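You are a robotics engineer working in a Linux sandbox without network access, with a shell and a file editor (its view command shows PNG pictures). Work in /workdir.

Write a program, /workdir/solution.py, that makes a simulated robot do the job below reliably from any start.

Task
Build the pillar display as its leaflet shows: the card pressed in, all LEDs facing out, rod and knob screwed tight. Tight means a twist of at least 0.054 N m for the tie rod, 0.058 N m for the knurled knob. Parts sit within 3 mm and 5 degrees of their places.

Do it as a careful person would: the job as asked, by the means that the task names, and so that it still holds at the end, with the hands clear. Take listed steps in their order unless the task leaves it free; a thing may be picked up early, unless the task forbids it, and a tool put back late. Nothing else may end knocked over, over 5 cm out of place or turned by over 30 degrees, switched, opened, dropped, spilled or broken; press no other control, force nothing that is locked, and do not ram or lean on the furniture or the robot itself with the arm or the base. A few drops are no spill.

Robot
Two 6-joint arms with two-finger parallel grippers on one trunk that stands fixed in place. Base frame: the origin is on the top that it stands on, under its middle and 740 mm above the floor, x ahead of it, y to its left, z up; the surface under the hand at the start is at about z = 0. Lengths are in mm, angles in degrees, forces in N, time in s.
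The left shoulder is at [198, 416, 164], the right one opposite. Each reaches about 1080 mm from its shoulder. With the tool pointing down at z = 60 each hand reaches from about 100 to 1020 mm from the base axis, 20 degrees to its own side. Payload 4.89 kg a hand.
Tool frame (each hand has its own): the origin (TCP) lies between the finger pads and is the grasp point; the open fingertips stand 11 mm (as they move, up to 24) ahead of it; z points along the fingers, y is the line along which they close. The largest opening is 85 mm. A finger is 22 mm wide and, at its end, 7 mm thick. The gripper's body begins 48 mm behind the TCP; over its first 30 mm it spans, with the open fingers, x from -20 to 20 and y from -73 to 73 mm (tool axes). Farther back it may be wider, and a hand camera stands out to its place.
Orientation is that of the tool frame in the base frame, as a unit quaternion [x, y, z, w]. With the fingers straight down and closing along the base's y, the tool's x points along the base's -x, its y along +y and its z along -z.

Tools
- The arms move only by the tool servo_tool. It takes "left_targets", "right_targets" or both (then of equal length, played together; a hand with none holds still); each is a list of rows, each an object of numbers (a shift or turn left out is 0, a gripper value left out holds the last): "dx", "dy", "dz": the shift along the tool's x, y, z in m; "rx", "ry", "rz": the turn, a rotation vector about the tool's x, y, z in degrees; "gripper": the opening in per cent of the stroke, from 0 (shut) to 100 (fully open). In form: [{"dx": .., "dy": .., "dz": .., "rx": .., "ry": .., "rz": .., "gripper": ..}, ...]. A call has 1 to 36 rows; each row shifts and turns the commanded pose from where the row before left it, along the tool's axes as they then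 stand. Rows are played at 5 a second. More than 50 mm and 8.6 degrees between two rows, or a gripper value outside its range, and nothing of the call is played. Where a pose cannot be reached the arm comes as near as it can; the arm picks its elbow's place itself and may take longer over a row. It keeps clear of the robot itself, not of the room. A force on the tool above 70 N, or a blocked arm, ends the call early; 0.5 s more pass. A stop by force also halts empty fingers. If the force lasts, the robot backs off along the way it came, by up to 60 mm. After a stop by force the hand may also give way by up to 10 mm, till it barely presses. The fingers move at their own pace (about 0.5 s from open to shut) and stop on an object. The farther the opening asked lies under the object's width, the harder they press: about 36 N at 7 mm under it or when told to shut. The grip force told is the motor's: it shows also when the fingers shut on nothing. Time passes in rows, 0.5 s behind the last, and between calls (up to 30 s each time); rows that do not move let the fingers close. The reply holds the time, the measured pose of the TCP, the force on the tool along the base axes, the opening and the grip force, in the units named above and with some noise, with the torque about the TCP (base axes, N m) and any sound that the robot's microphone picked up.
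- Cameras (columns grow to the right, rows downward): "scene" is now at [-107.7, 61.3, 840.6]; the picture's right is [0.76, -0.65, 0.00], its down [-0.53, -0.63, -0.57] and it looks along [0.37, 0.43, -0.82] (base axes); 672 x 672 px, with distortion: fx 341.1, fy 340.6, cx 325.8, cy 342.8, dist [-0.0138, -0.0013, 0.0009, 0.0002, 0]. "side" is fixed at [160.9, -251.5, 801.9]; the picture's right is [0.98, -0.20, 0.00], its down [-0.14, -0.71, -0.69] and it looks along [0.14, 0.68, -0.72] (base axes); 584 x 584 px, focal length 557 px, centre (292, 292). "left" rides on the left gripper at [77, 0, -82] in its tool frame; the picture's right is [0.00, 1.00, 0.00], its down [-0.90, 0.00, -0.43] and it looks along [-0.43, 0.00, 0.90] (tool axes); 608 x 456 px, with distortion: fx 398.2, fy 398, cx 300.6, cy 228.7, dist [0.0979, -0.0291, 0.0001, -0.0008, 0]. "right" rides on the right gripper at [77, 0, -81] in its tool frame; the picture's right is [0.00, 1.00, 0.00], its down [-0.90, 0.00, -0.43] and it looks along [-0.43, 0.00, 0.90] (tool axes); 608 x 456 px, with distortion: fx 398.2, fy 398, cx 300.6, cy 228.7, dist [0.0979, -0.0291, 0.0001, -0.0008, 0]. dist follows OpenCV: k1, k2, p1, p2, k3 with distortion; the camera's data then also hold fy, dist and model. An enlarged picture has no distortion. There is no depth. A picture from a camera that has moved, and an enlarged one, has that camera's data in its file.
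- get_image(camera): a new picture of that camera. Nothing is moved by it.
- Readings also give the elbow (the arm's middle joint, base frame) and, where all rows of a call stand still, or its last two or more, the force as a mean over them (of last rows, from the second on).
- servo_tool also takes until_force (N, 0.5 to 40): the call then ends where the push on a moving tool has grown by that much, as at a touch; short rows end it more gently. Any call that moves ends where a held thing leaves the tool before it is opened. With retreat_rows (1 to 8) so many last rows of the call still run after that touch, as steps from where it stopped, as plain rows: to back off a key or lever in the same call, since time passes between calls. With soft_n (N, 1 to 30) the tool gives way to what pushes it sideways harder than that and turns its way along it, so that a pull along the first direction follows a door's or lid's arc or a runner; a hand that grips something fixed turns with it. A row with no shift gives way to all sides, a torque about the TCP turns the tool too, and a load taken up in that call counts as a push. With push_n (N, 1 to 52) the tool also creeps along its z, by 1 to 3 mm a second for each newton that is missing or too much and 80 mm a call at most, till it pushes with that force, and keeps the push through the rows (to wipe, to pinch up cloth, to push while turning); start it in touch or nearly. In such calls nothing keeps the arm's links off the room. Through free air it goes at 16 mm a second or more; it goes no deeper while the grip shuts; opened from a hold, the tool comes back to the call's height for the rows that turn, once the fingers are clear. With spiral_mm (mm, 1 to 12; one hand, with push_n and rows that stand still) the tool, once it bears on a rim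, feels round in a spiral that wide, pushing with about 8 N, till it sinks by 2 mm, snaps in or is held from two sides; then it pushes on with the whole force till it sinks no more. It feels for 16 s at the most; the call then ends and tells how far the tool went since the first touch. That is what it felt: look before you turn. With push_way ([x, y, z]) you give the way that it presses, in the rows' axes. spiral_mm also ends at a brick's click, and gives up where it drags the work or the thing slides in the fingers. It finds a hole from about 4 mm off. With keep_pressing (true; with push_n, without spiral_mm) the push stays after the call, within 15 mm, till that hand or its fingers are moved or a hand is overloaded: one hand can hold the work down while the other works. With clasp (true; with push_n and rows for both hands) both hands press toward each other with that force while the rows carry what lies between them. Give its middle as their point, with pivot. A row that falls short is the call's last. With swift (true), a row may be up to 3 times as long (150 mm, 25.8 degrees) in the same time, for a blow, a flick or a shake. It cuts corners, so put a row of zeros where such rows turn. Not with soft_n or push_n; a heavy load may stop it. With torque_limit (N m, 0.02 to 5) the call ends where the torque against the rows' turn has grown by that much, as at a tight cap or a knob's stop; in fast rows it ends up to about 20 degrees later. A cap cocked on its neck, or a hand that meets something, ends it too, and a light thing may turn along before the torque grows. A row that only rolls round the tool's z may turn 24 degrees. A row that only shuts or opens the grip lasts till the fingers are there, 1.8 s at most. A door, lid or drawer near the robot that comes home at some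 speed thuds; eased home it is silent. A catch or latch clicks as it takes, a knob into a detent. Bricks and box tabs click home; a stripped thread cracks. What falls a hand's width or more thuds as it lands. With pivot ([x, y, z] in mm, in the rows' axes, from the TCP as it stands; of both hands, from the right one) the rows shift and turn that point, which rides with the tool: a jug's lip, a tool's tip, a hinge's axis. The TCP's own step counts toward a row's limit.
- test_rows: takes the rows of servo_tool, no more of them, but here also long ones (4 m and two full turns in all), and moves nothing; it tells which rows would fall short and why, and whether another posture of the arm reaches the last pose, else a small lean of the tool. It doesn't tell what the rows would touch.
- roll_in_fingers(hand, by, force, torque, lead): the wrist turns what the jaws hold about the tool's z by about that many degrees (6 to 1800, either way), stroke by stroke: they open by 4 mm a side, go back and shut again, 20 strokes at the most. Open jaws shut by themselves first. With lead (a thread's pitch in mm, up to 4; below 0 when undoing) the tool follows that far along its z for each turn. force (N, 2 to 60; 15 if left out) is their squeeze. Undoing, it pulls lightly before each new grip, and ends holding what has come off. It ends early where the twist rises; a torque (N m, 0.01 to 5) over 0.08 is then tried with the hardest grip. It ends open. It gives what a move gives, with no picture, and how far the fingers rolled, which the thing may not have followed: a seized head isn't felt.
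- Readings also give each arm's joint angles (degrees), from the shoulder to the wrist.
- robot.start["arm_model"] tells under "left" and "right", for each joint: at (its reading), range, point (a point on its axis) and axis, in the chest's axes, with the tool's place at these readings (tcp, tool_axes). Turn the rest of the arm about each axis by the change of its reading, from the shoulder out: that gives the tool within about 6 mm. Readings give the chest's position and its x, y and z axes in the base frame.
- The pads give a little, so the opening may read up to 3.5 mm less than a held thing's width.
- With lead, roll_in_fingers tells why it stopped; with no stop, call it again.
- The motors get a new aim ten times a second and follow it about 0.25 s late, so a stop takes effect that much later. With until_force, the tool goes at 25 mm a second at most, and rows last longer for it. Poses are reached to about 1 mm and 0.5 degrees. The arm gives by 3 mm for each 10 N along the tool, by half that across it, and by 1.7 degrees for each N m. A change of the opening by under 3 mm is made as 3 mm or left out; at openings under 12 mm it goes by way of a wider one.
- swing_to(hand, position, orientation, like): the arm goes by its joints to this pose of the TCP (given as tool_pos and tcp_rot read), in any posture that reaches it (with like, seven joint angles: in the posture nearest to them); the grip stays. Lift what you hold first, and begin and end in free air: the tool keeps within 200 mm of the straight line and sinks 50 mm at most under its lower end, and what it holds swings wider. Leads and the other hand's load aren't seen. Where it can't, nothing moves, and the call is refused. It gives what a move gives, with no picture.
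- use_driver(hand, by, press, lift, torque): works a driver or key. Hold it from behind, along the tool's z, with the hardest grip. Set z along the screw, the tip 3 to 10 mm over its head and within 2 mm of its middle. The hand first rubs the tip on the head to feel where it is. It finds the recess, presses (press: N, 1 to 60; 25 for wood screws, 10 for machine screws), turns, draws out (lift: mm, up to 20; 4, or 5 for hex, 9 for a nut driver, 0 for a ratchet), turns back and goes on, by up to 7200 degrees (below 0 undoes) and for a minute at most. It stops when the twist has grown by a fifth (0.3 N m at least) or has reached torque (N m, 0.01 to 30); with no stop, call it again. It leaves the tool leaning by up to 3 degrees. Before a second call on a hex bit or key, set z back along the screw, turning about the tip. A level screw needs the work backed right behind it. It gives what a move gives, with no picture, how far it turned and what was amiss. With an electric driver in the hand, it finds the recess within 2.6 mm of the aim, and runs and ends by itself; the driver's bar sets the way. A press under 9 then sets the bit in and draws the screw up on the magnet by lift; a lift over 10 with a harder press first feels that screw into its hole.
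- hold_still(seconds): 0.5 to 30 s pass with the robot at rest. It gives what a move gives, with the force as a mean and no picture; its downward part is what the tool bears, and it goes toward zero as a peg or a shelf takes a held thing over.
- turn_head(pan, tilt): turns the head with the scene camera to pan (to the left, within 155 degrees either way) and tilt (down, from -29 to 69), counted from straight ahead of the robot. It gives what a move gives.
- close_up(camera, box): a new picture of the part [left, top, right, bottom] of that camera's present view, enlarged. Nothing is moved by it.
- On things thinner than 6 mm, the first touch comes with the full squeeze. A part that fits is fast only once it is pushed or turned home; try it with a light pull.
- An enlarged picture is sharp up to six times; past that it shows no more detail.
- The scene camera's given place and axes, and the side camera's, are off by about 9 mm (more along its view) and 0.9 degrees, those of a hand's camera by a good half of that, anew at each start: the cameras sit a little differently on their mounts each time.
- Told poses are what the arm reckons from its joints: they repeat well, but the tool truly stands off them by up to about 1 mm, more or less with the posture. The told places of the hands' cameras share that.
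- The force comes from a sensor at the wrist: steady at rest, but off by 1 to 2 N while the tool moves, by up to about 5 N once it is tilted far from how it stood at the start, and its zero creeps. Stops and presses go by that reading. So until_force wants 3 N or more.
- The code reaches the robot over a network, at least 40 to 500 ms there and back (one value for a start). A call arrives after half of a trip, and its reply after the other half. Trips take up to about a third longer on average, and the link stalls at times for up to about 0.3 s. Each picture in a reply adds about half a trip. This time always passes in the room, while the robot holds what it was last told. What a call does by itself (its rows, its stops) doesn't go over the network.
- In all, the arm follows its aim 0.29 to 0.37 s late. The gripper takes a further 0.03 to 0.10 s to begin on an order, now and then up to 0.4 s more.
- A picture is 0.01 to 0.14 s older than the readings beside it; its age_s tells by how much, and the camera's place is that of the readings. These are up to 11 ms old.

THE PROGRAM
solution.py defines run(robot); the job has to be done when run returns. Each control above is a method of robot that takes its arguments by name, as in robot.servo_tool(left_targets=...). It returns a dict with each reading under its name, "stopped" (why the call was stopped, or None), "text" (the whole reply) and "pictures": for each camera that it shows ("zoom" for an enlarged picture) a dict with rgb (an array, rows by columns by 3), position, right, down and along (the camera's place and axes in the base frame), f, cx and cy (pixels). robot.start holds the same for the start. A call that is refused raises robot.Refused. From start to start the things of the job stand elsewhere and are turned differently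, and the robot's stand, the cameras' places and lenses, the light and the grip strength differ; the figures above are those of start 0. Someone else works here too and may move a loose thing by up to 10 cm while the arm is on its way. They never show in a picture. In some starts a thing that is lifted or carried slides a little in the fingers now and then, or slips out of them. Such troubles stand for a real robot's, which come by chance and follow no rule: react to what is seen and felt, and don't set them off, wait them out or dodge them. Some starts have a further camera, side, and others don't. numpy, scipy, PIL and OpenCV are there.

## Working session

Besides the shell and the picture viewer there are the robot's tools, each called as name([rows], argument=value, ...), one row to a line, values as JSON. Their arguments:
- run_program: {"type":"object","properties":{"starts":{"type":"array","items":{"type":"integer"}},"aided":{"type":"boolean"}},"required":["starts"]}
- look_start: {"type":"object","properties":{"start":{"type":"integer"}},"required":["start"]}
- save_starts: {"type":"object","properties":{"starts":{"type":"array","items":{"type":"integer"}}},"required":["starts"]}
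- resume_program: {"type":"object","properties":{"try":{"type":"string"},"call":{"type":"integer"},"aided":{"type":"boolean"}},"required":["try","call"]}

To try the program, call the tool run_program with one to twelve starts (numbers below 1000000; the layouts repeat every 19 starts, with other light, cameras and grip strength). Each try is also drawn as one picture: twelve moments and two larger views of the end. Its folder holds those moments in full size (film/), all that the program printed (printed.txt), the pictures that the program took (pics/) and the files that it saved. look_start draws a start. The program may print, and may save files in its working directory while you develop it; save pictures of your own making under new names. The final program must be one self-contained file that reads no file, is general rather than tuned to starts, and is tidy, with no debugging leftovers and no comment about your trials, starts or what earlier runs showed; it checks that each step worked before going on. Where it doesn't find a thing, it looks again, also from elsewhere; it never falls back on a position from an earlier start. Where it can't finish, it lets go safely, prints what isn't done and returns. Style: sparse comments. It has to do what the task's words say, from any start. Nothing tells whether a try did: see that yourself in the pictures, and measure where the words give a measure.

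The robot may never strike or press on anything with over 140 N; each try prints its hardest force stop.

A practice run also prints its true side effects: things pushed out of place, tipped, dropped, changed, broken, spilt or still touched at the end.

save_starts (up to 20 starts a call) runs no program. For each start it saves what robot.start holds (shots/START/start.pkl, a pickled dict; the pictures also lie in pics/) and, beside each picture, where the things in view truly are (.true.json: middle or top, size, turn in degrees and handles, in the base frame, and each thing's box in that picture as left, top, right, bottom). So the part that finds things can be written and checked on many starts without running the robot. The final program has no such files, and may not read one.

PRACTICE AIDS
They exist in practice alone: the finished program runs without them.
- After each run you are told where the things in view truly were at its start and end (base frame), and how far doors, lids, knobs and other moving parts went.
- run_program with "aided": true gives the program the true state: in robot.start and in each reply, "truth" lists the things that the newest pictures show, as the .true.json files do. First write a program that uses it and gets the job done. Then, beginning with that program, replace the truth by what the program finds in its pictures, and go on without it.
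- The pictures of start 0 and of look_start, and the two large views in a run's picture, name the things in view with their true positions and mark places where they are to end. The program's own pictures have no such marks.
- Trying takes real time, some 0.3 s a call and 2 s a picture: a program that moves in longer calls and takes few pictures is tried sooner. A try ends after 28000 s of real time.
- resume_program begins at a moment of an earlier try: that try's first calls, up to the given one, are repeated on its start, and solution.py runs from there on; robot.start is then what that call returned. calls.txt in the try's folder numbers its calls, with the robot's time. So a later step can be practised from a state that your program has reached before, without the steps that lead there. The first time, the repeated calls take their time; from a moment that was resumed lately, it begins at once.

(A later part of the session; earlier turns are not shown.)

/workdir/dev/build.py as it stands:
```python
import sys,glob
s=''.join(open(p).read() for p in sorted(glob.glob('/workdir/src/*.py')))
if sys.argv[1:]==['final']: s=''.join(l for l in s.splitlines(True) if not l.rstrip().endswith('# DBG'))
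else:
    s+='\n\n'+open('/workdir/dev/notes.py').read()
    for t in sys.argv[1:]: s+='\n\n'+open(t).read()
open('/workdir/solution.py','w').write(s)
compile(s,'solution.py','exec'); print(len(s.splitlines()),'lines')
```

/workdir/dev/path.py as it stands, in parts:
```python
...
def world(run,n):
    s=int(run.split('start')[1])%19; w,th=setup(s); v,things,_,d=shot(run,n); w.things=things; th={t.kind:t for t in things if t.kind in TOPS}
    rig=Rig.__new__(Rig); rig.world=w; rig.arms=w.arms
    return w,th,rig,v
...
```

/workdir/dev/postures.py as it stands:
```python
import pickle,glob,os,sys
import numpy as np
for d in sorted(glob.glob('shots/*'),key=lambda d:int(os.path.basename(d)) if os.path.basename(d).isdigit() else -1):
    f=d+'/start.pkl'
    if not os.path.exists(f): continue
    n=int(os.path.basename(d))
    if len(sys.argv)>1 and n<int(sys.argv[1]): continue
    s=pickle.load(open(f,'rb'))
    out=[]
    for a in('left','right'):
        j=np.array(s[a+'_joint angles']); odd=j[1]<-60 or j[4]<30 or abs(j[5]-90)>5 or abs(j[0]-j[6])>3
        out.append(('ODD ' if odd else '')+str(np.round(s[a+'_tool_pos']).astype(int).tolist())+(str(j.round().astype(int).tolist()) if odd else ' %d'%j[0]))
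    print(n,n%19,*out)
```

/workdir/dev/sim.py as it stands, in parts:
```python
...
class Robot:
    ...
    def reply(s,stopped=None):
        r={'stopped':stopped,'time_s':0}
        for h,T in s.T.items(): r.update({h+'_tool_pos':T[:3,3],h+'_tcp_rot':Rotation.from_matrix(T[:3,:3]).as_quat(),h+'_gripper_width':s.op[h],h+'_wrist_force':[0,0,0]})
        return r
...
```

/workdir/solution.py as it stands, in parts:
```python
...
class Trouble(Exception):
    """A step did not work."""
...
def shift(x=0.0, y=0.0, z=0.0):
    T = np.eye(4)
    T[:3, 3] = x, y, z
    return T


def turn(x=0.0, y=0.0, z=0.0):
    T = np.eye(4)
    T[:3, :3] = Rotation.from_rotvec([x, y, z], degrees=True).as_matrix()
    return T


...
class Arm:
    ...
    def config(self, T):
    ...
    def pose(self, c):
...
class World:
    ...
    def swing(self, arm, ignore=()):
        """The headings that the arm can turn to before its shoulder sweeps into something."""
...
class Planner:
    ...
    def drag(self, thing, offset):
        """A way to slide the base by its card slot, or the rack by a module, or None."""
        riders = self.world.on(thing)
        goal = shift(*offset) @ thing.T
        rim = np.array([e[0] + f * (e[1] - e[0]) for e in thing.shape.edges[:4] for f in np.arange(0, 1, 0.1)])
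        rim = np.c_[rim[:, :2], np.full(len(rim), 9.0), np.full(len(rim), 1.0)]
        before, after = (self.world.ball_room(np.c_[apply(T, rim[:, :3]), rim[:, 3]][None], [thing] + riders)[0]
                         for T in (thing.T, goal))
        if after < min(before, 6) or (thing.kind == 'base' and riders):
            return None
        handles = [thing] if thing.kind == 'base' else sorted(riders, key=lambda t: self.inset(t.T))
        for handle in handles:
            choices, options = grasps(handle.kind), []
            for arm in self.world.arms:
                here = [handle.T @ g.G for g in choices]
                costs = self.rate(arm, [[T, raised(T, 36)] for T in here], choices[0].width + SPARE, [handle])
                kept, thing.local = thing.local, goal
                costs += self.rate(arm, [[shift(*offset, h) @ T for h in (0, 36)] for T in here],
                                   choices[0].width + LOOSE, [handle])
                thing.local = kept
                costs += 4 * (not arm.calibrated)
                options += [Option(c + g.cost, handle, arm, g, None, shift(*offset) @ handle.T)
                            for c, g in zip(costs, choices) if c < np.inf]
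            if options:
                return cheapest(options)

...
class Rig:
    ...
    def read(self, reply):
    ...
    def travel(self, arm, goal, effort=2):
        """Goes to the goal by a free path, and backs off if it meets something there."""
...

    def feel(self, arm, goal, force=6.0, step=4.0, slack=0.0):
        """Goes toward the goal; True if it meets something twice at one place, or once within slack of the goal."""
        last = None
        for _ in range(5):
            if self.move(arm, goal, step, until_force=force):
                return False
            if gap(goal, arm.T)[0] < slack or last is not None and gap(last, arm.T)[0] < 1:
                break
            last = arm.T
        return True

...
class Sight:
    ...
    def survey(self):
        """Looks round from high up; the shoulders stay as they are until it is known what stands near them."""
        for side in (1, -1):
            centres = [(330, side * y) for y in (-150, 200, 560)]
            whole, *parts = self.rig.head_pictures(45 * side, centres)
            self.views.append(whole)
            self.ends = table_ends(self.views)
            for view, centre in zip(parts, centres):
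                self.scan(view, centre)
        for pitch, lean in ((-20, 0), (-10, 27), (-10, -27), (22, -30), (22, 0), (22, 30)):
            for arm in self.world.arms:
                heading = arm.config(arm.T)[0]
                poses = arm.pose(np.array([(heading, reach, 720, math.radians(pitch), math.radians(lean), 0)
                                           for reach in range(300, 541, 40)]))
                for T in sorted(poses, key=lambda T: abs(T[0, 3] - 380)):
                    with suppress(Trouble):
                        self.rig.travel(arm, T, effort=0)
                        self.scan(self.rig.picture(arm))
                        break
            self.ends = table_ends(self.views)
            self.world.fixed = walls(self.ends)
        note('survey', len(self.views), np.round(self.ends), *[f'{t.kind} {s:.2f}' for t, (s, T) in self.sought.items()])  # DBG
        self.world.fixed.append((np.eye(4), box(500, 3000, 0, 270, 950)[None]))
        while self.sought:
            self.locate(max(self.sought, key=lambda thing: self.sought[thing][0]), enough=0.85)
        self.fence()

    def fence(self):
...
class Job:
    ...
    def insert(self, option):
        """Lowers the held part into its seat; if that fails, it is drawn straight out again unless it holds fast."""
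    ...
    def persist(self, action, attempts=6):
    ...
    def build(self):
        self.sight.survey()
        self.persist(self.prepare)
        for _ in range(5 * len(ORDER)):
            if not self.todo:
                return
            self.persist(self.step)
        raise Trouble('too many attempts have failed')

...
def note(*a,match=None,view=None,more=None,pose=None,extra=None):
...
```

```bash
cd /workdir && sed -n 1,110p src/a_shapes.py; cat dev/tail_prep.py; grep -n "class Spy" -A25 dev/notes.py
```

```text
"""Builds the pillar display: card, tie rod, four posts, four LED modules, cap and knob.

Lengths are in mm and angles in degrees; poses are 4 x 4 matrices.
"""
import itertools
import math
from contextlib import suppress
from functools import lru_cache

import cv2
import numpy as np
from scipy.optimize import least_squares
from scipy.sparse.csgraph import dijkstra
from scipy.spatial.transform import Rotation

UP = np.array([0.0, 0.0, 1.0])


class Trouble(Exception):
    """A step did not work."""


# ---------------------------------------------------------------- poses

def shift(x=0.0, y=0.0, z=0.0):
    T = np.eye(4)
    T[:3, 3] = x, y, z
    return T


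def turn(x=0.0, y=0.0, z=0.0):
    T = np.eye(4)
    T[:3, :3] = Rotation.from_rotvec([x, y, z], degrees=True).as_matrix()
    return T


def flat(x, y, yaw, z=0.0):
    return shift(x, y, z) @ turn(z=yaw)


def twist(v):
    return shift(*v[:3]) @ turn(*v[3:6])


def untwist(T):
    return np.r_[T[:3, 3], Rotation.from_matrix(T[:3, :3]).as_rotvec(degrees=True)]


def apply(T, points):
    return np.asarray(points, float) @ T[:3, :3].T + T[:3, 3]


def yaw_of(T):
    return math.degrees(math.atan2(T[1, 0], T[0, 0]))


def norm(v):
    return np.sqrt(np.einsum('...i,...i', v, v))


def unit(v):
    return v / np.maximum(norm(v), 1e-9)[..., None]


def lattice(xs, ys, zs):
    return np.array(list(itertools.product(xs, ys, zs)), float)


def raised(T, height):
    return shift(z=height) @ T


def gap(A, B):
    """Distance and angle between two poses."""
    v = untwist(inv(A) @ B)
    return norm(v[:3]), norm(v[3:])


def blend(A, B, f):
    v = untwist(inv(A) @ B)
    return A @ twist(f * v)


inv = np.linalg.inv
DOWN = turn(y=180)


# ---------------------------------------------------------------- the kit

def box(hx, hy, z0, z1, x=0.0, y=0.0):
    return np.array([[x - hx, y - hy, z0], [x + hx, y + hy, z1]], float)


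def outline(hx, hy, z, x=0.0, y=0.0):
    c = [(x + i * hx, y + j * hy, z) for i, j in ((-1, -1), (1, -1), (1, 1), (-1, 1))]
    return [(c[k], c[(k + 1) % 4]) for k in range(4)]


def uprights(hx, hy, z0, z1, y=0.0):
    return [((i * hx, y + j * hy, z0), (i * hx, y + j * hy, z1)) for i in (-1, 1) for j in (-1, 1)]


def circle(r, z):
    c = [(r * math.cos(a), r * math.sin(a), z) for a in np.linspace(0, 2 * math.pi, 9)]
    return list(zip(c, c[1:]))


def cross(z, outer, groove, core):
    """The section of a corner post."""
    quarter = [(core, groove), (outer, groove), (outer, outer), (groove, outer), (groove, core)]
def run(robot):
    job=Job(robot); start_notes(job)
    try:
        job.sight.survey(); job.persist(job.prepare); print('prepared')
    except Exception as t:
        note('STOP', __import__('traceback').format_exc()); print('Stopped',t)
35:class Spy:
36-    def __init__(self,robot): self.r=robot
37-    def __getattr__(self,k):
38-        f=getattr(self.r,k)
39-        if k!='close_up': return f
40-        def g(**a):
41-            r=f(**a); NOTES['truth']=r.get('truth'); return r
42-        return g
43-def truth(part,T=None):
44-    if T is not None: part=Thing(part.kind,T)
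45-    t=NOTES.get('truth')
46-    if not t: return ''
47-    if isinstance(t,dict): t=t.get('things',[])
48-    mid=apply(part.T,part.shape.bounds.mean(0))
49-    c=[(np.array(x['centre'])-mid,x) for x in t if x['name']==TRUE[part.kind]]
50-    if not c: return 'TRUE none'
51-    d,x=min(c,key=lambda e:norm(e[0]))
52-    return f"TRUE {np.round(d@part.T[:3,:3],1)} tilt {x.get('tilt')}"
```

```bash
cd /workdir && python3 - <<'E'
import sys; sys.path.insert(0,'dev'); from ed import *
sub('f', '''    def feel(self, arm, goal, force=6.0''', '''    def unfold(self, arm):
        """Brings an arm that begins bent over backwards, or with its wrist turned over, upright and to the front."""
        model, start = self.robot.start['arm_model'][arm.name], arm.T
        first, points = np.array(model['at']), np.add(model['point'], self.robot.start['chest position'])
        if abs(first[0] - arm.side * math.degrees(arm.config(start)[0])) < 20 and first[5] > 0:
            return
        for angles in np.linspace(first, (first[0], -30, 0, 80, 50, 90, first[6]), 7)[1:]:
            T = np.eye(4)
            for point, axis, change in zip(points, np.array(model['axis']), angles - first):
                T = T @ shift(*point) @ turn(*change * axis) @ shift(*-point)
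            T = T @ start
            with suppress(self.robot.Refused):
                self.read(self.robot.swing_to(hand=arm.name, position=T[:3, 3].tolist(), like=angles.tolist(),
                                              orientation=Rotation.from_matrix(T[:3, :3]).as_quat().tolist()))
            note('unfold', angles.round(), self.reply[arm.name + '_joint angles'], self.reply['stopped'])  # DBG
        if np.abs(self.reply[arm.name + '_joint angles'] - angles).max() > 20:
            raise Trouble(f'the {arm.name} arm cannot be brought upright')
        arm.aim, heading = arm.T, np.clip(0, *self.world.swing(arm))
        self.travel(arm, arm.pose(np.r_[heading, arm.config(arm.T)[1:3], 0, 0, 0]))

    def feel(self, arm, goal, force=6.0''')
sub('g', '''        for pitch, lean in ((-20, 0),''', '''        for arm in self.world.arms:
            self.rig.unfold(arm)
        for pitch, lean in ((-20, 0),''')
sub('g', '''950)[None]))
        while self.sought:''', '''950)[None]))

    def gather(self):
        """Goes on looking until the place of each thing is known."""
        while self.sought:''')
sub('h', '''        self.sight.survey()
''', '''        self.sight.survey()
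        self.persist(self.sight.gather)
''')
E
sed -i 's/job.sight.survey(); /job.sight.survey(); job.persist(job.sight.gather); /' dev/tail_prep.py; grep -n "survey" dev/*.py | head; python3 dev/build.py dev/tail_prep.py; tail -8 solution.py
```

```text
dev/chk.py:10:          or k=='survey' and min(nums(l)[-5:])<0.86 or k=='eye' and float(w[-1])>0.3 or k=='look' and s<0.55 or k in('seated','pin') and (s<0.42 or bad) and not (k=='pin' and '-0.' in w[3]) \
dev/det_test.py:4:def surveys():
dev/det_test.py:5:    for f in sorted(glob.glob('/workdir/runs/02[45]_start*/survey.pkl')):
dev/det_test.py:9:  for s,V in surveys():
dev/drops.py:9:    sight.survey(); job.persist(job.prepare)
dev/fall.py:13:        sight.survey()
dev/full.py:20:    job.close_on=close2; job.feel_in=lambda o:rig.move(o.arm,o.target@inv(o.part.local)); job.holds=lambda o:False; job.card_home=True; sight.survey=lambda:0
dev/tail_prep.py:4:        job.sight.survey(); job.persist(job.sight.gather); job.persist(job.prepare); print('prepared')
dev/tail_survey.py:19:    pickle.dump(out,open('survey.pkl','wb'))
2948 lines


def run(robot):
    job=Job(robot); start_notes(job)
    try:
        job.sight.survey(); job.persist(job.sight.gather); job.persist(job.prepare); print('prepared')
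    except Exception as t:
        note('STOP', __import__('traceback').format_exc()); print('Stopped',t)
```

run_program(starts=[186])

```text
start 186: the program ran to its end; ended at 208 s after 87 calls; force stops 0; side effects: none; picture: runs/069_start186/film.png
truly, at the start (base frame, mm): pillar base middle [246.0, 572.0, 21.0], turned -99.0 degrees; corner post middle [366.0, 701.0, 75.0], turned -72.0 degrees; corner post middle [383.0, 648.0, 75.0], turned -72.0 degrees; corner post middle [427.0, 721.0, 75.0], turned -72.0 degrees; corner post middle [444.0, 668.0, 75.0], turned -72.0 degrees; narrow led module middle [206.0, 362.0, 64.0], turned -76.0 degrees; narrow led module middle [259.0, 376.0, 64.0], turned -76.0 degrees; narrow led module middle [311.0, 389.0, 64.0], turned -76.0 degrees; narrow led module middle [364.0, 402.0, 64.0], turned -76.0 degrees; pillar cap middle [408.0, 227.0, 13.0], turned -96.0 degrees; player card middle [461.0, 616.0, 34.0], turned -72.0 degrees; tie rod middle [397.0, 597.0, 83.0], turned -72.0 degrees; knurled knob middle [471.0, 500.0, 9.0], turned -40.0 degrees; carrying handle middle [471.0, -70.0, 26.0], turned -90.0 degrees; side lock middle [409.0, -38.0, 16.0], turned -90.0 degrees; lock holder middle [435.0, -70.0, 7.0], turned -90.0 degrees
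truly, at the end (base frame, mm): pillar base middle [272.0, 590.0, 21.0], turned -99.0 degrees; corner post middle [366.0, 701.0, 75.0], turned -72.0 degrees; corner post middle [383.0, 648.0, 75.0], turned -72.0 degrees; corner post middle [427.0, 721.0, 75.0], turned -72.0 degrees; corner post middle [444.0, 668.0, 75.0], turned -72.0 degrees; narrow led module middle [279.0, 380.0, 64.0], turned -76.0 degrees; narrow led module middle [331.0, 394.0, 64.0], turned -76.0 degrees; narrow led module middle [384.0, 407.0, 64.0], turned -76.0 degrees; narrow led module middle [436.0, 422.0, 64.0], turned -76.0 degrees; pillar cap middle [408.0, 227.0, 13.0], turned -96.0 degrees; player card middle [461.0, 616.0, 34.0], turned -72.0 degrees; tie rod middle [397.0, 597.0, 83.0], turned -72.0 degrees; knurled knob middle [471.0, 500.0, 9.0], turned -40.0 degrees; post holder middle [413.0, 658.0, 14.0], turned -72.0 degrees; module holder middle [358.0, 400.0, 14.0], turned -76.0 degrees; pillar leaflet middle [614.0, 477.0, 133.0], turned -93.0 degrees
prepared
```

```bash
cd /workdir && grep -v " spot \| cal \| orient " runs/069_start186/log.txt | cut -c1-220 | head -50; head -30 runs/069_start186/calls.txt | cut -c1-150; ls runs | tail -5
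```

```text
22 unfold [113. -78.   0.  66. -12.  90. 113.] [112.9, -77.8, 0.0, 66.4, -11.7, 89.9, 113.0] None
24 unfold [113. -68.   0.  69.   1.  90. 113.] [112.9, -68.2, 0.0, 69.0, 0.5, 89.9, 113.0] None
25 unfold [113. -59.   0.  72.  13.  90. 113.] [112.9, -58.6, 0.0, 71.9, 12.9, 89.9, 113.0] None
26 unfold [113. -49.   0.  75.  25.  90. 113.] [113.5, -49.0, 0.0, 74.7, 25.3, 89.9, 113.6] None
28 unfold [113. -40.   0.  77.  38.  90. 113.] [112.4, -39.5, 0.0, 77.2, 37.3, 89.9, 112.5] None
29 unfold [113. -30.   0.  80.  50.  90. 113.] [112.7, -29.9, 0.0, 79.9, 49.7, 89.9, 112.8] None
98 survey 20 [ 740. 1080. -920.] base 1.16 holder 0.88 rack 1.15 cap 1.29 knob 1.17
98 leaflet [617. 483. -92.]
126 eye left 5 [  5.34   2.28   0.36   0.24  -0.1    0.07 -16.92  -7.07  -0.08  -0.13] 0.15
126 eye left 5 [ 5.38  2.27  0.33  0.24 -0.11  0.05  0.    0.   -0.08  0.03] 0.15
126 eye left 5 [ 5.38  2.27  0.32  0.24 -0.11  0.05 -0.   -0.   -0.08  0.  ] 0.15
135 look rack 0.75 n=60 s=0.92 [6.48 2.07 0.14 0.   0.   0.43] #6
139 look holder 0.94 n=97 s=0.96 [-2.78  2.28 -0.33  0.    0.   -0.03] #7
139 leaflet [617. 483. -92.]
139 room [72.65 18.64] [23.4  18.77]
152 look rack 0.86 n=72 s=0.95 [-0.25 -0.8  -0.13  0.    0.    0.02] #8
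156 pin module 1.13 [1.17 1.65 0.14 0.21 0.07 0.05]  n=141 s=0.76 [1.2  1.56 0.14 0.21 0.07 0.05] #9
156 pin module -1.01 [  0.67   2.44  -0.14  -0.22  -0.98 179.98]  n=151 s=0.48 [-0.61 -2.18 -0.14 -0.63  0.14 -0.02] #10
163 seize module False 13.2 [ 0.33 -0.51  0.38  0.01  0.38 -0.04] [1.63 0.28 0.6 ]
171 slide rack [72.65 18.64] [74.4 20. ]
178 look rack 0.59 n=69 s=0.60 [ 1.43 -1.71  0.22  0.    0.    0.36] #11
183 look base 0.84 n=199 s=0.87 [-5.19  2.73  0.28  0.    0.   -0.18] #12
189 pin base 0.00 [-0.21 -0.01 -0.46  0.01 -0.18  0.03]  n=188 s=0.90 [-0.21 -0.01 -0.46  0.01 -0.18  0.03] #13
194 seize base False 8.9 [-0.12 -0.2  -0.15 -0.08  0.1  -0.29] [-1.69 -0.39  0.84]
200 slide base [23.4  18.77] [26.3 19.8]
208 look base 0.87 n=189 s=0.89 [2.46 0.06 0.28 0.   0.   0.11] #14
208 room [0. 0.] [0. 0.]
1 1.2 s turn_head
2 1.4 s close_up
3 1.7 s close_up
4 1.9 s close_up
5 2.2 s close_up
6 12.9 s turn_head
7 13.0 s close_up
8 13.3 s close_up
9 13.6 s close_up
10 13.9 s close_up
11 22.3 s swing_to
12 23.6 s swing_to
13 24.9 s swing_to
14 26.3 s swing_to
15 27.6 s swing_to
16 28.9 s swing_to
17 32.7 s servo_tool
18 35.6 s servo_tool
19 35.7 s close_up
20 42.2 s servo_tool
21 42.5 s close_up
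22 47.8 s servo_tool
23 48.0 s close_up
24 54.4 s servo_tool
25 54.7 s close_up
26 62.5 s servo_tool
27 62.6 s close_up
28 68.0 s servo_tool
29 68.2 s close_up
30 73.2 s servo_tool
065_start184
065_start185
065_start186
066_start186
069_start186
```

View /workdir/runs/069_start186/film.png

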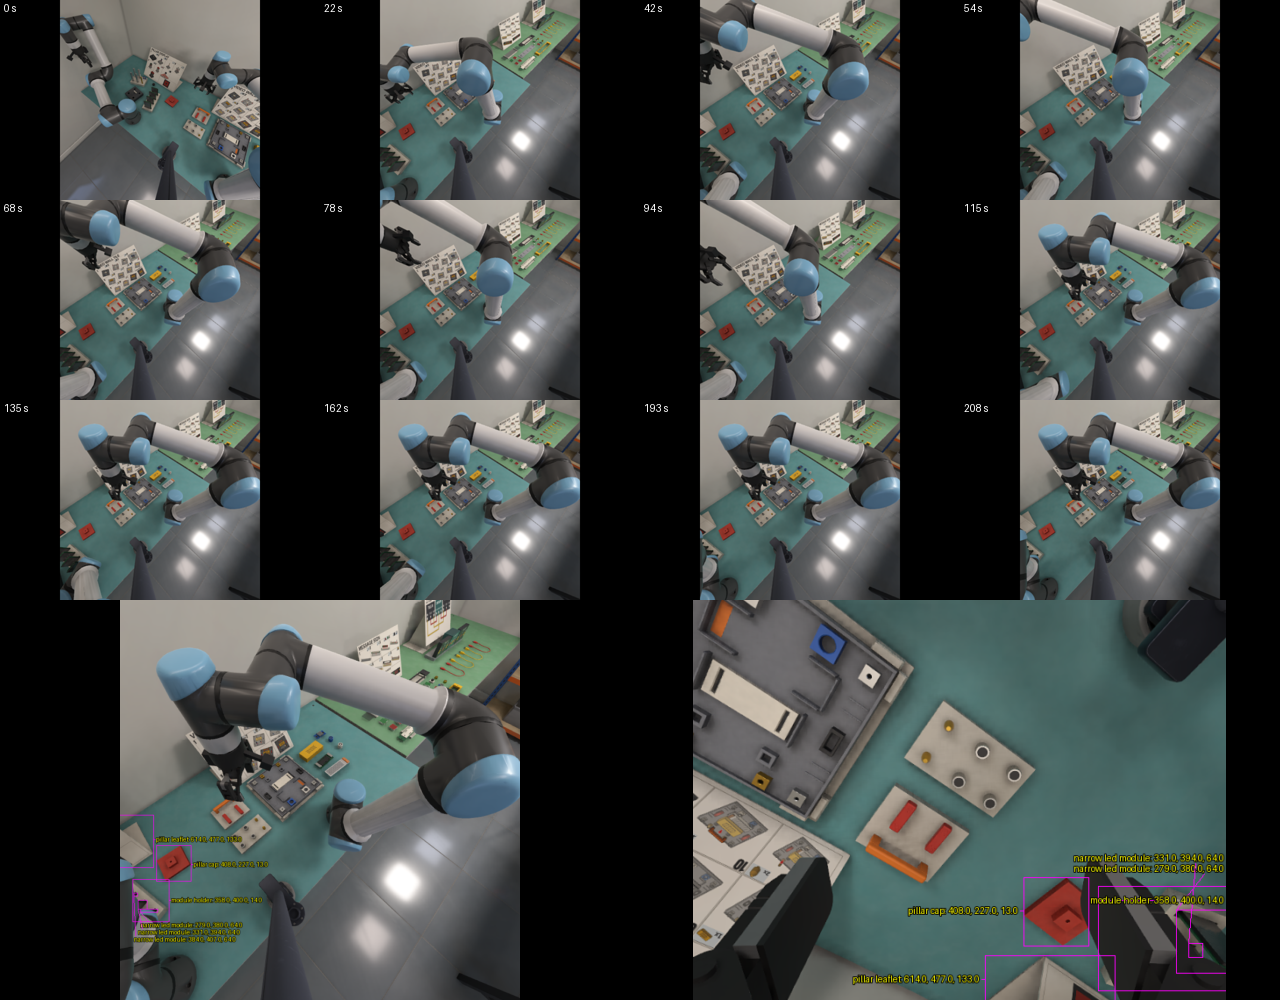

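save_starts(starts=[1900,1919,1938,1957,1976,1995,2014,2033,1915,1934,1953,1972,1991,2010,2029,2048,2067,2086,2105,2124])

```text
shots/1900: start.pkl, pics/000_scene.true.json, pics/000_right.true.json, pics/000_left.true.json, pics/000_side.true.json
shots/1919: start.pkl, pics/000_scene.true.json, pics/000_right.true.json, pics/000_left.true.json, pics/000_side.true.json
shots/1938: start.pkl, pics/000_scene.true.json, pics/000_right.true.json, pics/000_left.true.json, pics/000_side.true.json
shots/1957: start.pkl, pics/000_scene.true.json, pics/000_right.true.json, pics/000_left.true.json, pics/000_side.true.json
shots/1976: start.pkl, pics/000_scene.true.json, pics/000_right.true.json, pics/000_left.true.json, pics/000_side.true.json
shots/1995: start.pkl, pics/000_scene.true.json, pics/000_right.true.json, pics/000_left.true.json, pics/000_side.true.json
shots/2014: start.pkl, pics/000_scene.true.json, pics/000_right.true.json, pics/000_left.true.json, pics/000_side.true.json
shots/2033: start.pkl, pics/000_scene.true.json, pics/000_right.true.json, pics/000_left.true.json, pics/000_side.true.json
shots/1915: start.pkl, pics/000_scene.true.json, pics/000_right.true.json, pics/000_left.true.json, pics/000_side.true.json
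shots/1934: start.pkl, pics/000_scene.true.json, pics/000_right.true.json, pics/000_left.true.json, pics/000_side.true.json
shots/1953: start.pkl, pics/000_scene.true.json, pics/000_right.true.json, pics/000_left.true.json, pics/000_side.true.json
shots/1972: start.pkl, pics/000_scene.true.json, pics/000_right.true.json, pics/000_left.true.json, pics/000_side.true.json
shots/1991: start.pkl, pics/000_scene.true.json, pics/000_right.true.json, pics/000_left.true.json, pics/000_side.true.json
shots/2010: start.pkl, pics/000_scene.true.json, pics/000_right.true.json, pics/000_left.true.json, pics/000_side.true.json
shots/2029: start.pkl, pics/000_scene.true.json, pics/000_right.true.json, pics/000_left.true.json, pics/000_side.true.json
shots/2048: start.pkl, pics/000_scene.true.json, pics/000_right.true.json, pics/000_left.true.json, pics/000_side.true.json
shots/2067: start.pkl, pics/000_scene.true.json, pics/000_right.true.json, pics/000_left.true.json, pics/000_side.true.json
shots/2086: start.pkl, pics/000_scene.true.json, pics/000_right.true.json, pics/000_left.true.json, pics/000_side.true.json
shots/2105: start.pkl, pics/000_scene.true.json, pics/000_right.true.json, pics/000_left.true.json, pics/000_side.true.json
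shots/2124: start.pkl, pics/000_scene.true.json, pics/000_right.true.json, pics/000_left.true.json, pics/000_side.true.json
```

save_starts(starts=[1912,1931,1950,1969,1918,1937,1956,1975,1908,1927,1946,1910,1929,1948,1911,1930,1949,1906,1925,1944])

```text
shots/1912: start.pkl, pics/000_scene.true.json, pics/000_right.true.json, pics/000_left.true.json, pics/000_side.true.json
shots/1931: start.pkl, pics/000_scene.true.json, pics/000_right.true.json, pics/000_left.true.json, pics/000_side.true.json
shots/1950: start.pkl, pics/000_scene.true.json, pics/000_right.true.json, pics/000_left.true.json, pics/000_side.true.json
shots/1969: start.pkl, pics/000_scene.true.json, pics/000_right.true.json, pics/000_left.true.json, pics/000_side.true.json
shots/1918: start.pkl, pics/000_scene.true.json, pics/000_right.true.json, pics/000_left.true.json, pics/000_side.true.json
shots/1937: start.pkl, pics/000_scene.true.json, pics/000_right.true.json, pics/000_left.true.json, pics/000_side.true.json
shots/1956: start.pkl, pics/000_scene.true.json, pics/000_right.true.json, pics/000_left.true.json, pics/000_side.true.json
shots/1975: start.pkl, pics/000_scene.true.json, pics/000_right.true.json, pics/000_left.true.json, pics/000_side.true.json
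shots/1908: start.pkl, pics/000_scene.true.json, pics/000_right.true.json, pics/000_left.true.json, pics/000_side.true.json
shots/1927: start.pkl, pics/000_scene.true.json, pics/000_right.true.json, pics/000_left.true.json, pics/000_side.true.json
shots/1946: start.pkl, pics/000_scene.true.json, pics/000_right.true.json, pics/000_left.true.json, pics/000_side.true.json
shots/1910: start.pkl, pics/000_scene.true.json, pics/000_right.true.json, pics/000_left.true.json, pics/000_side.true.json
shots/1929: start.pkl, pics/000_scene.true.json, pics/000_right.true.json, pics/000_left.true.json, pics/000_side.true.json
shots/1948: start.pkl, pics/000_scene.true.json, pics/000_right.true.json, pics/000_left.true.json, pics/000_side.true.json
shots/1911: start.pkl, pics/000_scene.true.json, pics/000_right.true.json, pics/000_left.true.json, pics/000_side.true.json
shots/1930: start.pkl, pics/000_scene.true.json, pics/000_right.true.json, pics/000_left.true.json, pics/000_side.true.json
shots/1949: start.pkl, pics/000_scene.true.json, pics/000_right.true.json, pics/000_left.true.json, pics/000_side.true.json
shots/1906: start.pkl, pics/000_scene.true.json, pics/000_right.true.json, pics/000_left.true.json, pics/000_side.true.json
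shots/1925: start.pkl, pics/000_scene.true.json, pics/000_right.true.json, pics/000_left.true.json, pics/000_side.true.json
shots/1944: start.pkl, pics/000_scene.true.json, pics/000_right.true.json, pics/000_left.true.json, pics/000_side.true.json
```

```bash
cd /workdir && python3 dev/postures.py 1900 | sort -k2,2n -k1,1n
```

```text
1900 0 [207, 916, 270] -88 [561, 6, 308] 28
1919 0 [207, 925, 260] -88 [475, 18, 273] 33
1938 0 [435, 456, 255] -26 [473, 36, 315] 35
1957 0 [400, 506, 347] -36 [387, 41, 306] 40
1976 0 [207, 923, 281] -88 [383, 65, 334] 43
1995 0 [207, 924, 283] -88 [562, 3, 314] 28
2014 0 [206, 930, 353] -88 [474, 26, 298] 34
2033 0 [355, 527, 271] -45 [386, 44, 318] 41
1906 6 [443, 527, 266] -35 [386, 41, 325] 41
1925 6 [473, 505, 353] -30 [384, 54, 352] 42
1944 6 [411, 446, 312] -26 [472, 51, 290] 36
1908 8 [434, 571, 343] -41 [473, 40, 302] 35
1927 8 [418, 469, 250] -29 [475, 10, 272] 33
1946 8 [308, 470, 350] -43 [468, 80, 268] 38
1910 10 [322, 460, 312] -39 [384, 56, 317] 42
1929 10 [265, 394, 308] -33 [474, 21, 289] 34
1948 10 [339, 447, 250] -33 [473, 33, 265] 35
1911 11 [461, 552, 346] -36 [474, 22, 323] 34
1930 11 [468, 491, 292] -28 [471, 63, 284] 37
1949 11 [478, 576, 329] -38 [471, 62, 277] 37
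1912 12 [495, 586, 324] -37 [473, 41, 309] 35
1931 12 [419, 592, 258] -45 [467, 86, 295] 39
1950 12 [421, 552, 330] -40 [474, 8, 329] 32
1969 12 [464, 535, 273] -34 [470, 67, 279] 37
1915 15 [449, 478, 297] -28 [475, 4, 275] 32
1934 15 [219, 321, 295] -13 [469, 72, 251] 38
1953 15 [370, 422, 325] -26 [388, 17, 340] 38
1972 15 [298, 371, 330] -21 [468, 80, 344] 38
1991 15 [360, 429, 287] -28 [388, 17, 338] 38
2010 15 [218, 322, 282] -14 [473, 49, 281] 36
2029 15 [219, 321, 350] -13 [475, 0, 267] 32
2048 15 [221, 320, 285] -13 [389, 18, 342] 39
2067 15 [437, 478, 295] -29 [385, 50, 338] 41
2086 15 [434, 480, 283] -29 [470, 69, 259] 37
2105 15 [221, 320, 259] -12 [385, 52, 320] 41
2124 15 [218, 322, 277] -14 [389, 2, 354] 37
1918 18 [423, 565, 350] -41 [384, 59, 291] 42
1937 18 [433, 561, 339] -40 [384, 60, 313] 42
1956 18 [492, 598, 312] -39 [384, 61, 354] 42
1975 18 [339, 490, 309] -41 [388, 3, 354] 37
```

```bash
cd /workdir && python3 dev/build.py final && python3 dev/unused.py | tail -5; grep -n "DBG\|note(\|trace(\|errs(\|Spy\|truth" solution.py | head; awk 'length>120' solution.py | head -5; cp solution.py /tmp/final_070.py; rm -rf /tmp/src_070; cp -r src /tmp/src_070
```

```text
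2846 lines
default only odd_lines count
default only knob_poses count
default only likely_poses count
default only persist attempts
[]
```

run_program(starts=[186,2105,1919,187])

```text
start 186: the program ran to its end; ended at 221 s after 86 calls; force stops 0; side effects: none; picture: runs/072_start186/film.png
truly, at the start (base frame, mm): pillar base middle [246.0, 572.0, 21.0], turned -99.0 degrees; corner post middle [366.0, 701.0, 75.0], turned -72.0 degrees; corner post middle [383.0, 648.0, 75.0], turned -72.0 degrees; corner post middle [427.0, 721.0, 75.0], turned -72.0 degrees; corner post middle [444.0, 668.0, 75.0], turned -72.0 degrees; narrow led module middle [206.0, 362.0, 64.0], turned -76.0 degrees; narrow led module middle [259.0, 376.0, 64.0], turned -76.0 degrees; narrow led module middle [311.0, 389.0, 64.0], turned -76.0 degrees; narrow led module middle [364.0, 402.0, 64.0], turned -76.0 degrees; pillar cap middle [408.0, 227.0, 13.0], turned -96.0 degrees; player card middle [461.0, 616.0, 34.0], turned -72.0 degrees; tie rod middle [397.0, 597.0, 83.0], turned -72.0 degrees; knurled knob middle [471.0, 500.0, 9.0], turned -40.0 degrees; carrying handle middle [471.0, -70.0, 26.0], turned -90.0 degrees; side lock middle [409.0, -38.0, 16.0], turned -90.0 degrees; lock holder middle [435.0, -70.0, 7.0], turned -90.0 degrees
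truly, at the end (base frame, mm): pillar base middle [202.0, 637.0, 21.0], turned -99.0 degrees; corner post middle [366.0, 701.0, 75.0], turned -72.0 degrees; corner post middle [383.0, 648.0, 75.0], turned -72.0 degrees; corner post middle [427.0, 721.0, 75.0], turned -72.0 degrees; corner post middle [444.0, 668.0, 75.0], turned -72.0 degrees; narrow led module middle [279.0, 380.0, 64.0], turned -76.0 degrees; narrow led module middle [331.0, 394.0, 64.0], turned -76.0 degrees; narrow led module middle [383.0, 407.0, 64.0], turned -76.0 degrees; narrow led module middle [436.0, 421.0, 64.0], turned -76.0 degrees; pillar cap middle [408.0, 227.0, 13.0], turned -96.0 degrees; player card middle [461.0, 616.0, 34.0], turned -72.0 degrees; tie rod middle [397.0, 597.0, 83.0], turned -72.0 degrees; knurled knob middle [471.0, 500.0, 9.0], turned -40.0 degrees; post holder middle [413.0, 658.0, 14.0], turned -72.0 degrees; pillar leaflet middle [614.0, 477.0, 133.0], turned -93.0 degrees; module holder middle [357.0, 401.0, 14.0], turned -76.0 degrees
Trying again: the base has to be looked at again.
Trying again: no arm can bring the card to the base.
Trying again: no arm can bring the card to the base.
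Trying again: no arm can bring the card to the base.
Trying again: no arm can bring the card to the base.
Trying again: no arm can bring the card to the base.
Stopped: no arm can bring the card to the base. Not done: card, tie rod, corner post, corner post, corner post, corner post, LED module, LED module, LED module, LED module, cap, knob

start 2105: the program ran to its end; ended at 1122 s after 383 calls; force stops 0; side effects: none; picture: runs/072_start2105/film.png
truly, at the start (base frame, mm): pillar base middle [246.0, 572.0, 21.0], turned -99.0 degrees; corner post middle [366.0, 701.0, 75.0], turned -72.0 degrees; corner post middle [383.0, 648.0, 75.0], turned -72.0 degrees; corner post middle [427.0, 721.0, 75.0], turned -72.0 degrees; corner post middle [444.0, 668.0, 75.0], turned -72.0 degrees; narrow led module middle [206.0, 362.0, 64.0], turned -76.0 degrees; narrow led module middle [259.0, 376.0, 64.0], turned -76.0 degrees; narrow led module middle [311.0, 389.0, 64.0], turned -76.0 degrees; narrow led module middle [364.0, 402.0, 64.0], turned -76.0 degrees; pillar cap middle [408.0, 227.0, 13.0], turned -96.0 degrees; player card middle [461.0, 616.0, 34.0], turned -72.0 degrees; tie rod middle [397.0, 597.0, 83.0], turned -72.0 degrees; knurled knob middle [471.0, 500.0, 9.0], turned -40.0 degrees; module holder middle [285.0, 382.0, 14.0], turned -76.0 degrees; magnet foot middle [312.0, -14.0, 18.0], turned -90.0 degrees; side lock middle [409.0, -38.0, 16.0], turned -90.0 degrees
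truly, at the end (base frame, mm): pillar base middle [278.0, 573.0, 21.0], turned -99.0 degrees; corner post middle [321.0, 604.0, 85.0], turned -9.0 degrees; corner post middle [309.0, 530.0, 85.0], turned -9.0 degrees; corner post middle [247.0, 616.0, 85.0], turned 170.0 degrees; corner post middle [235.0, 542.0, 85.0], turned -99.0 degrees; narrow led module middle [285.0, 610.0, 94.0], turned 170.0 degrees; narrow led module middle [316.0, 566.0, 94.0], turned 81.0 degrees; narrow led module middle [272.0, 535.0, 94.0], turned -9.0 degrees; narrow led module middle [241.0, 579.0, 94.0], turned -100.0 degrees; pillar cap middle [278.0, 573.0, 161.0], turned -9.0 degrees; player card middle [294.0, 569.0, 65.0], turned -99.0 degrees; tie rod middle [278.0, 573.0, 105.0], turned -46.0 degrees; knurled knob middle [278.0, 573.0, 183.0], turned -31.0 degrees; post holder middle [414.0, 658.0, 14.0], turned -72.0 degrees; module holder middle [282.0, 382.0, 14.0], turned -76.0 degrees; pillar leaflet middle [614.0, 477.0, 133.0], turned -93.0 degrees
The pillar display is built.

start 1919: the program ran to its end; ended at 1680 s after 687 calls; force stops 0; side effects: none; picture: runs/072_start1919/film.png
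truly, at the start (base frame, mm): pillar base middle [269.0, 458.0, 21.0], turned 47.0 degrees; corner post middle [273.0, 703.0, 75.0], turned -74.0 degrees; corner post middle [288.0, 650.0, 75.0], turned -74.0 degrees; corner post middle [335.0, 721.0, 75.0], turned -74.0 degrees; corner post middle [350.0, 668.0, 75.0], turned -74.0 degrees; narrow led module middle [289.0, 300.0, 64.0], turned -90.0 degrees; narrow led module middle [343.0, 300.0, 64.0], turned -90.0 degrees; narrow led module middle [397.0, 300.0, 64.0], turned -90.0 degrees; narrow led module middle [451.0, 300.0, 64.0], turned -90.0 degrees; pillar cap middle [218.0, 150.0, 13.0], turned -179.0 degrees; player card middle [365.0, 615.0, 34.0], turned -74.0 degrees; tie rod middle [300.0, 598.0, 83.0], turned -74.0 degrees; knurled knob middle [321.0, 165.0, 9.0], turned -33.0 degrees; carrying handle middle [471.0, -70.0, 26.0], turned -90.0 degrees; side lock middle [409.0, -38.0, 16.0], turned -90.0 degrees; lock holder middle [435.0, -70.0, 7.0], turned -90.0 degrees
truly, at the end (base frame, mm): pillar base middle [298.0, 463.0, 21.0], turned 44.0 degrees; corner post middle [299.0, 516.0, 85.0], turned -136.0 degrees; corner post middle [351.0, 462.0, 85.0], turned -136.0 degrees; corner post middle [297.0, 410.0, 85.0], turned -136.0 degrees; corner post middle [245.0, 463.0, 85.0], turned -135.0 degrees; narrow led module middle [325.0, 489.0, 94.0], turned 134.0 degrees; narrow led module middle [324.0, 436.0, 94.0], turned 45.0 degrees; narrow led module middle [271.0, 489.0, 94.0], turned -136.0 degrees; narrow led module middle [271.0, 437.0, 94.0], turned -45.0 degrees; pillar cap middle [298.0, 463.0, 161.0], turned -135.0 degrees; player card middle [286.0, 475.0, 65.0], turned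 44.0 degrees; tie rod middle [298.0, 463.0, 105.0], turned -89.0 degrees; knurled knob middle [298.0, 463.0, 183.0], turned 38.0 degrees; module holder middle [371.0, 300.0, 14.0], turned -90.0 degrees; post holder middle [319.0, 659.0, 14.0], turned -74.0 degrees; pillar leaflet middle [613.0, 476.0, 133.0], turned -89.0 degrees
Trying again: the module left the fingers.
Trying again: the module does not go in.
Trying again: the module does not go in.
Trying again: the module does not go in.
Trying again: the module does not go in.
Trying again: the module does not go in.
Trying again: the cap stands otherwise than it was thought to.
The pillar display is built.

start 187: the program ran to its end; ended at 1093 s after 367 calls; force stops 0; side effects: none; picture: runs/072_start187/film.png
truly, at the start (base frame, mm): pillar base middle [252.0, -52.0, 21.0], turned 79.0 degrees; corner post middle [307.0, 201.0, 75.0], turned -130.0 degrees; corner post middle [272.0, 159.0, 75.0], turned -130.0 degrees; corner post middle [356.0, 160.0, 75.0], turned -130.0 degrees; corner post middle [321.0, 118.0, 75.0], turned -130.0 degrees; narrow led module middle [206.0, -206.0, 64.0], turned -104.0 degrees; narrow led module middle [259.0, -219.0, 64.0], turned -104.0 degrees; narrow led module middle [311.0, -232.0, 64.0], turned -104.0 degrees; narrow led module middle [364.0, -245.0, 64.0], turned -104.0 degrees; pillar cap middle [414.0, -379.0, 13.0], turned -179.0 degrees; player card middle [286.0, 76.0, 34.0], turned -130.0 degrees; tie rod middle [235.0, 120.0, 83.0], turned -130.0 degrees; knurled knob middle [371.0, -75.0, 9.0], turned -19.0 degrees; pillar leaflet middle [536.0, 0.0, 133.0], turned -89.0 degrees; carrying handle middle [421.0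, -570.0, 26.0], turned -90.0 degrees; side lock middle [359.0, -538.0, 16.0], turned -90.0 degrees
truly, at the end (base frame, mm): pillar base middle [252.0, -52.0, 21.0], turned 79.0 degrees; corner post middle [222.0, -9.0, 85.0], turned -101.0 degrees; corner post middle [208.0, -82.0, 85.0], turned -101.0 degrees; corner post middle [282.0, -96.0, 85.0], turned -101.0 degrees; corner post middle [296.0, -23.0, 85.0], turned -101.0 degrees; narrow led module middle [215.0, -45.0, 94.0], turned -100.0 degrees; narrow led module middle [259.0, -15.0, 94.0], turned 170.0 degrees; narrow led module middle [289.0, -59.0, 94.0], turned 80.0 degrees; narrow led module middle [245.0, -90.0, 94.0], turned -10.0 degrees; pillar cap middle [252.0, -52.0, 161.0], turned -101.0 degrees; player card middle [235.0, -49.0, 65.0], turned 79.0 degrees; tie rod middle [252.0, -52.0, 105.0], turned -143.0 degrees; knurled knob middle [252.0, -52.0, 183.0], turned -78.0 degrees; module holder middle [285.0, -226.0, 14.0], turned -104.0 degrees; post holder middle [296.0, 139.0, 14.0], turned -130.0 degrees; pillar leaflet middle [536.0, 0.0, 133.0], turned -89.0 degrees
Trying again: the cap stands otherwise than it was thought to.
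The pillar display is built.
```

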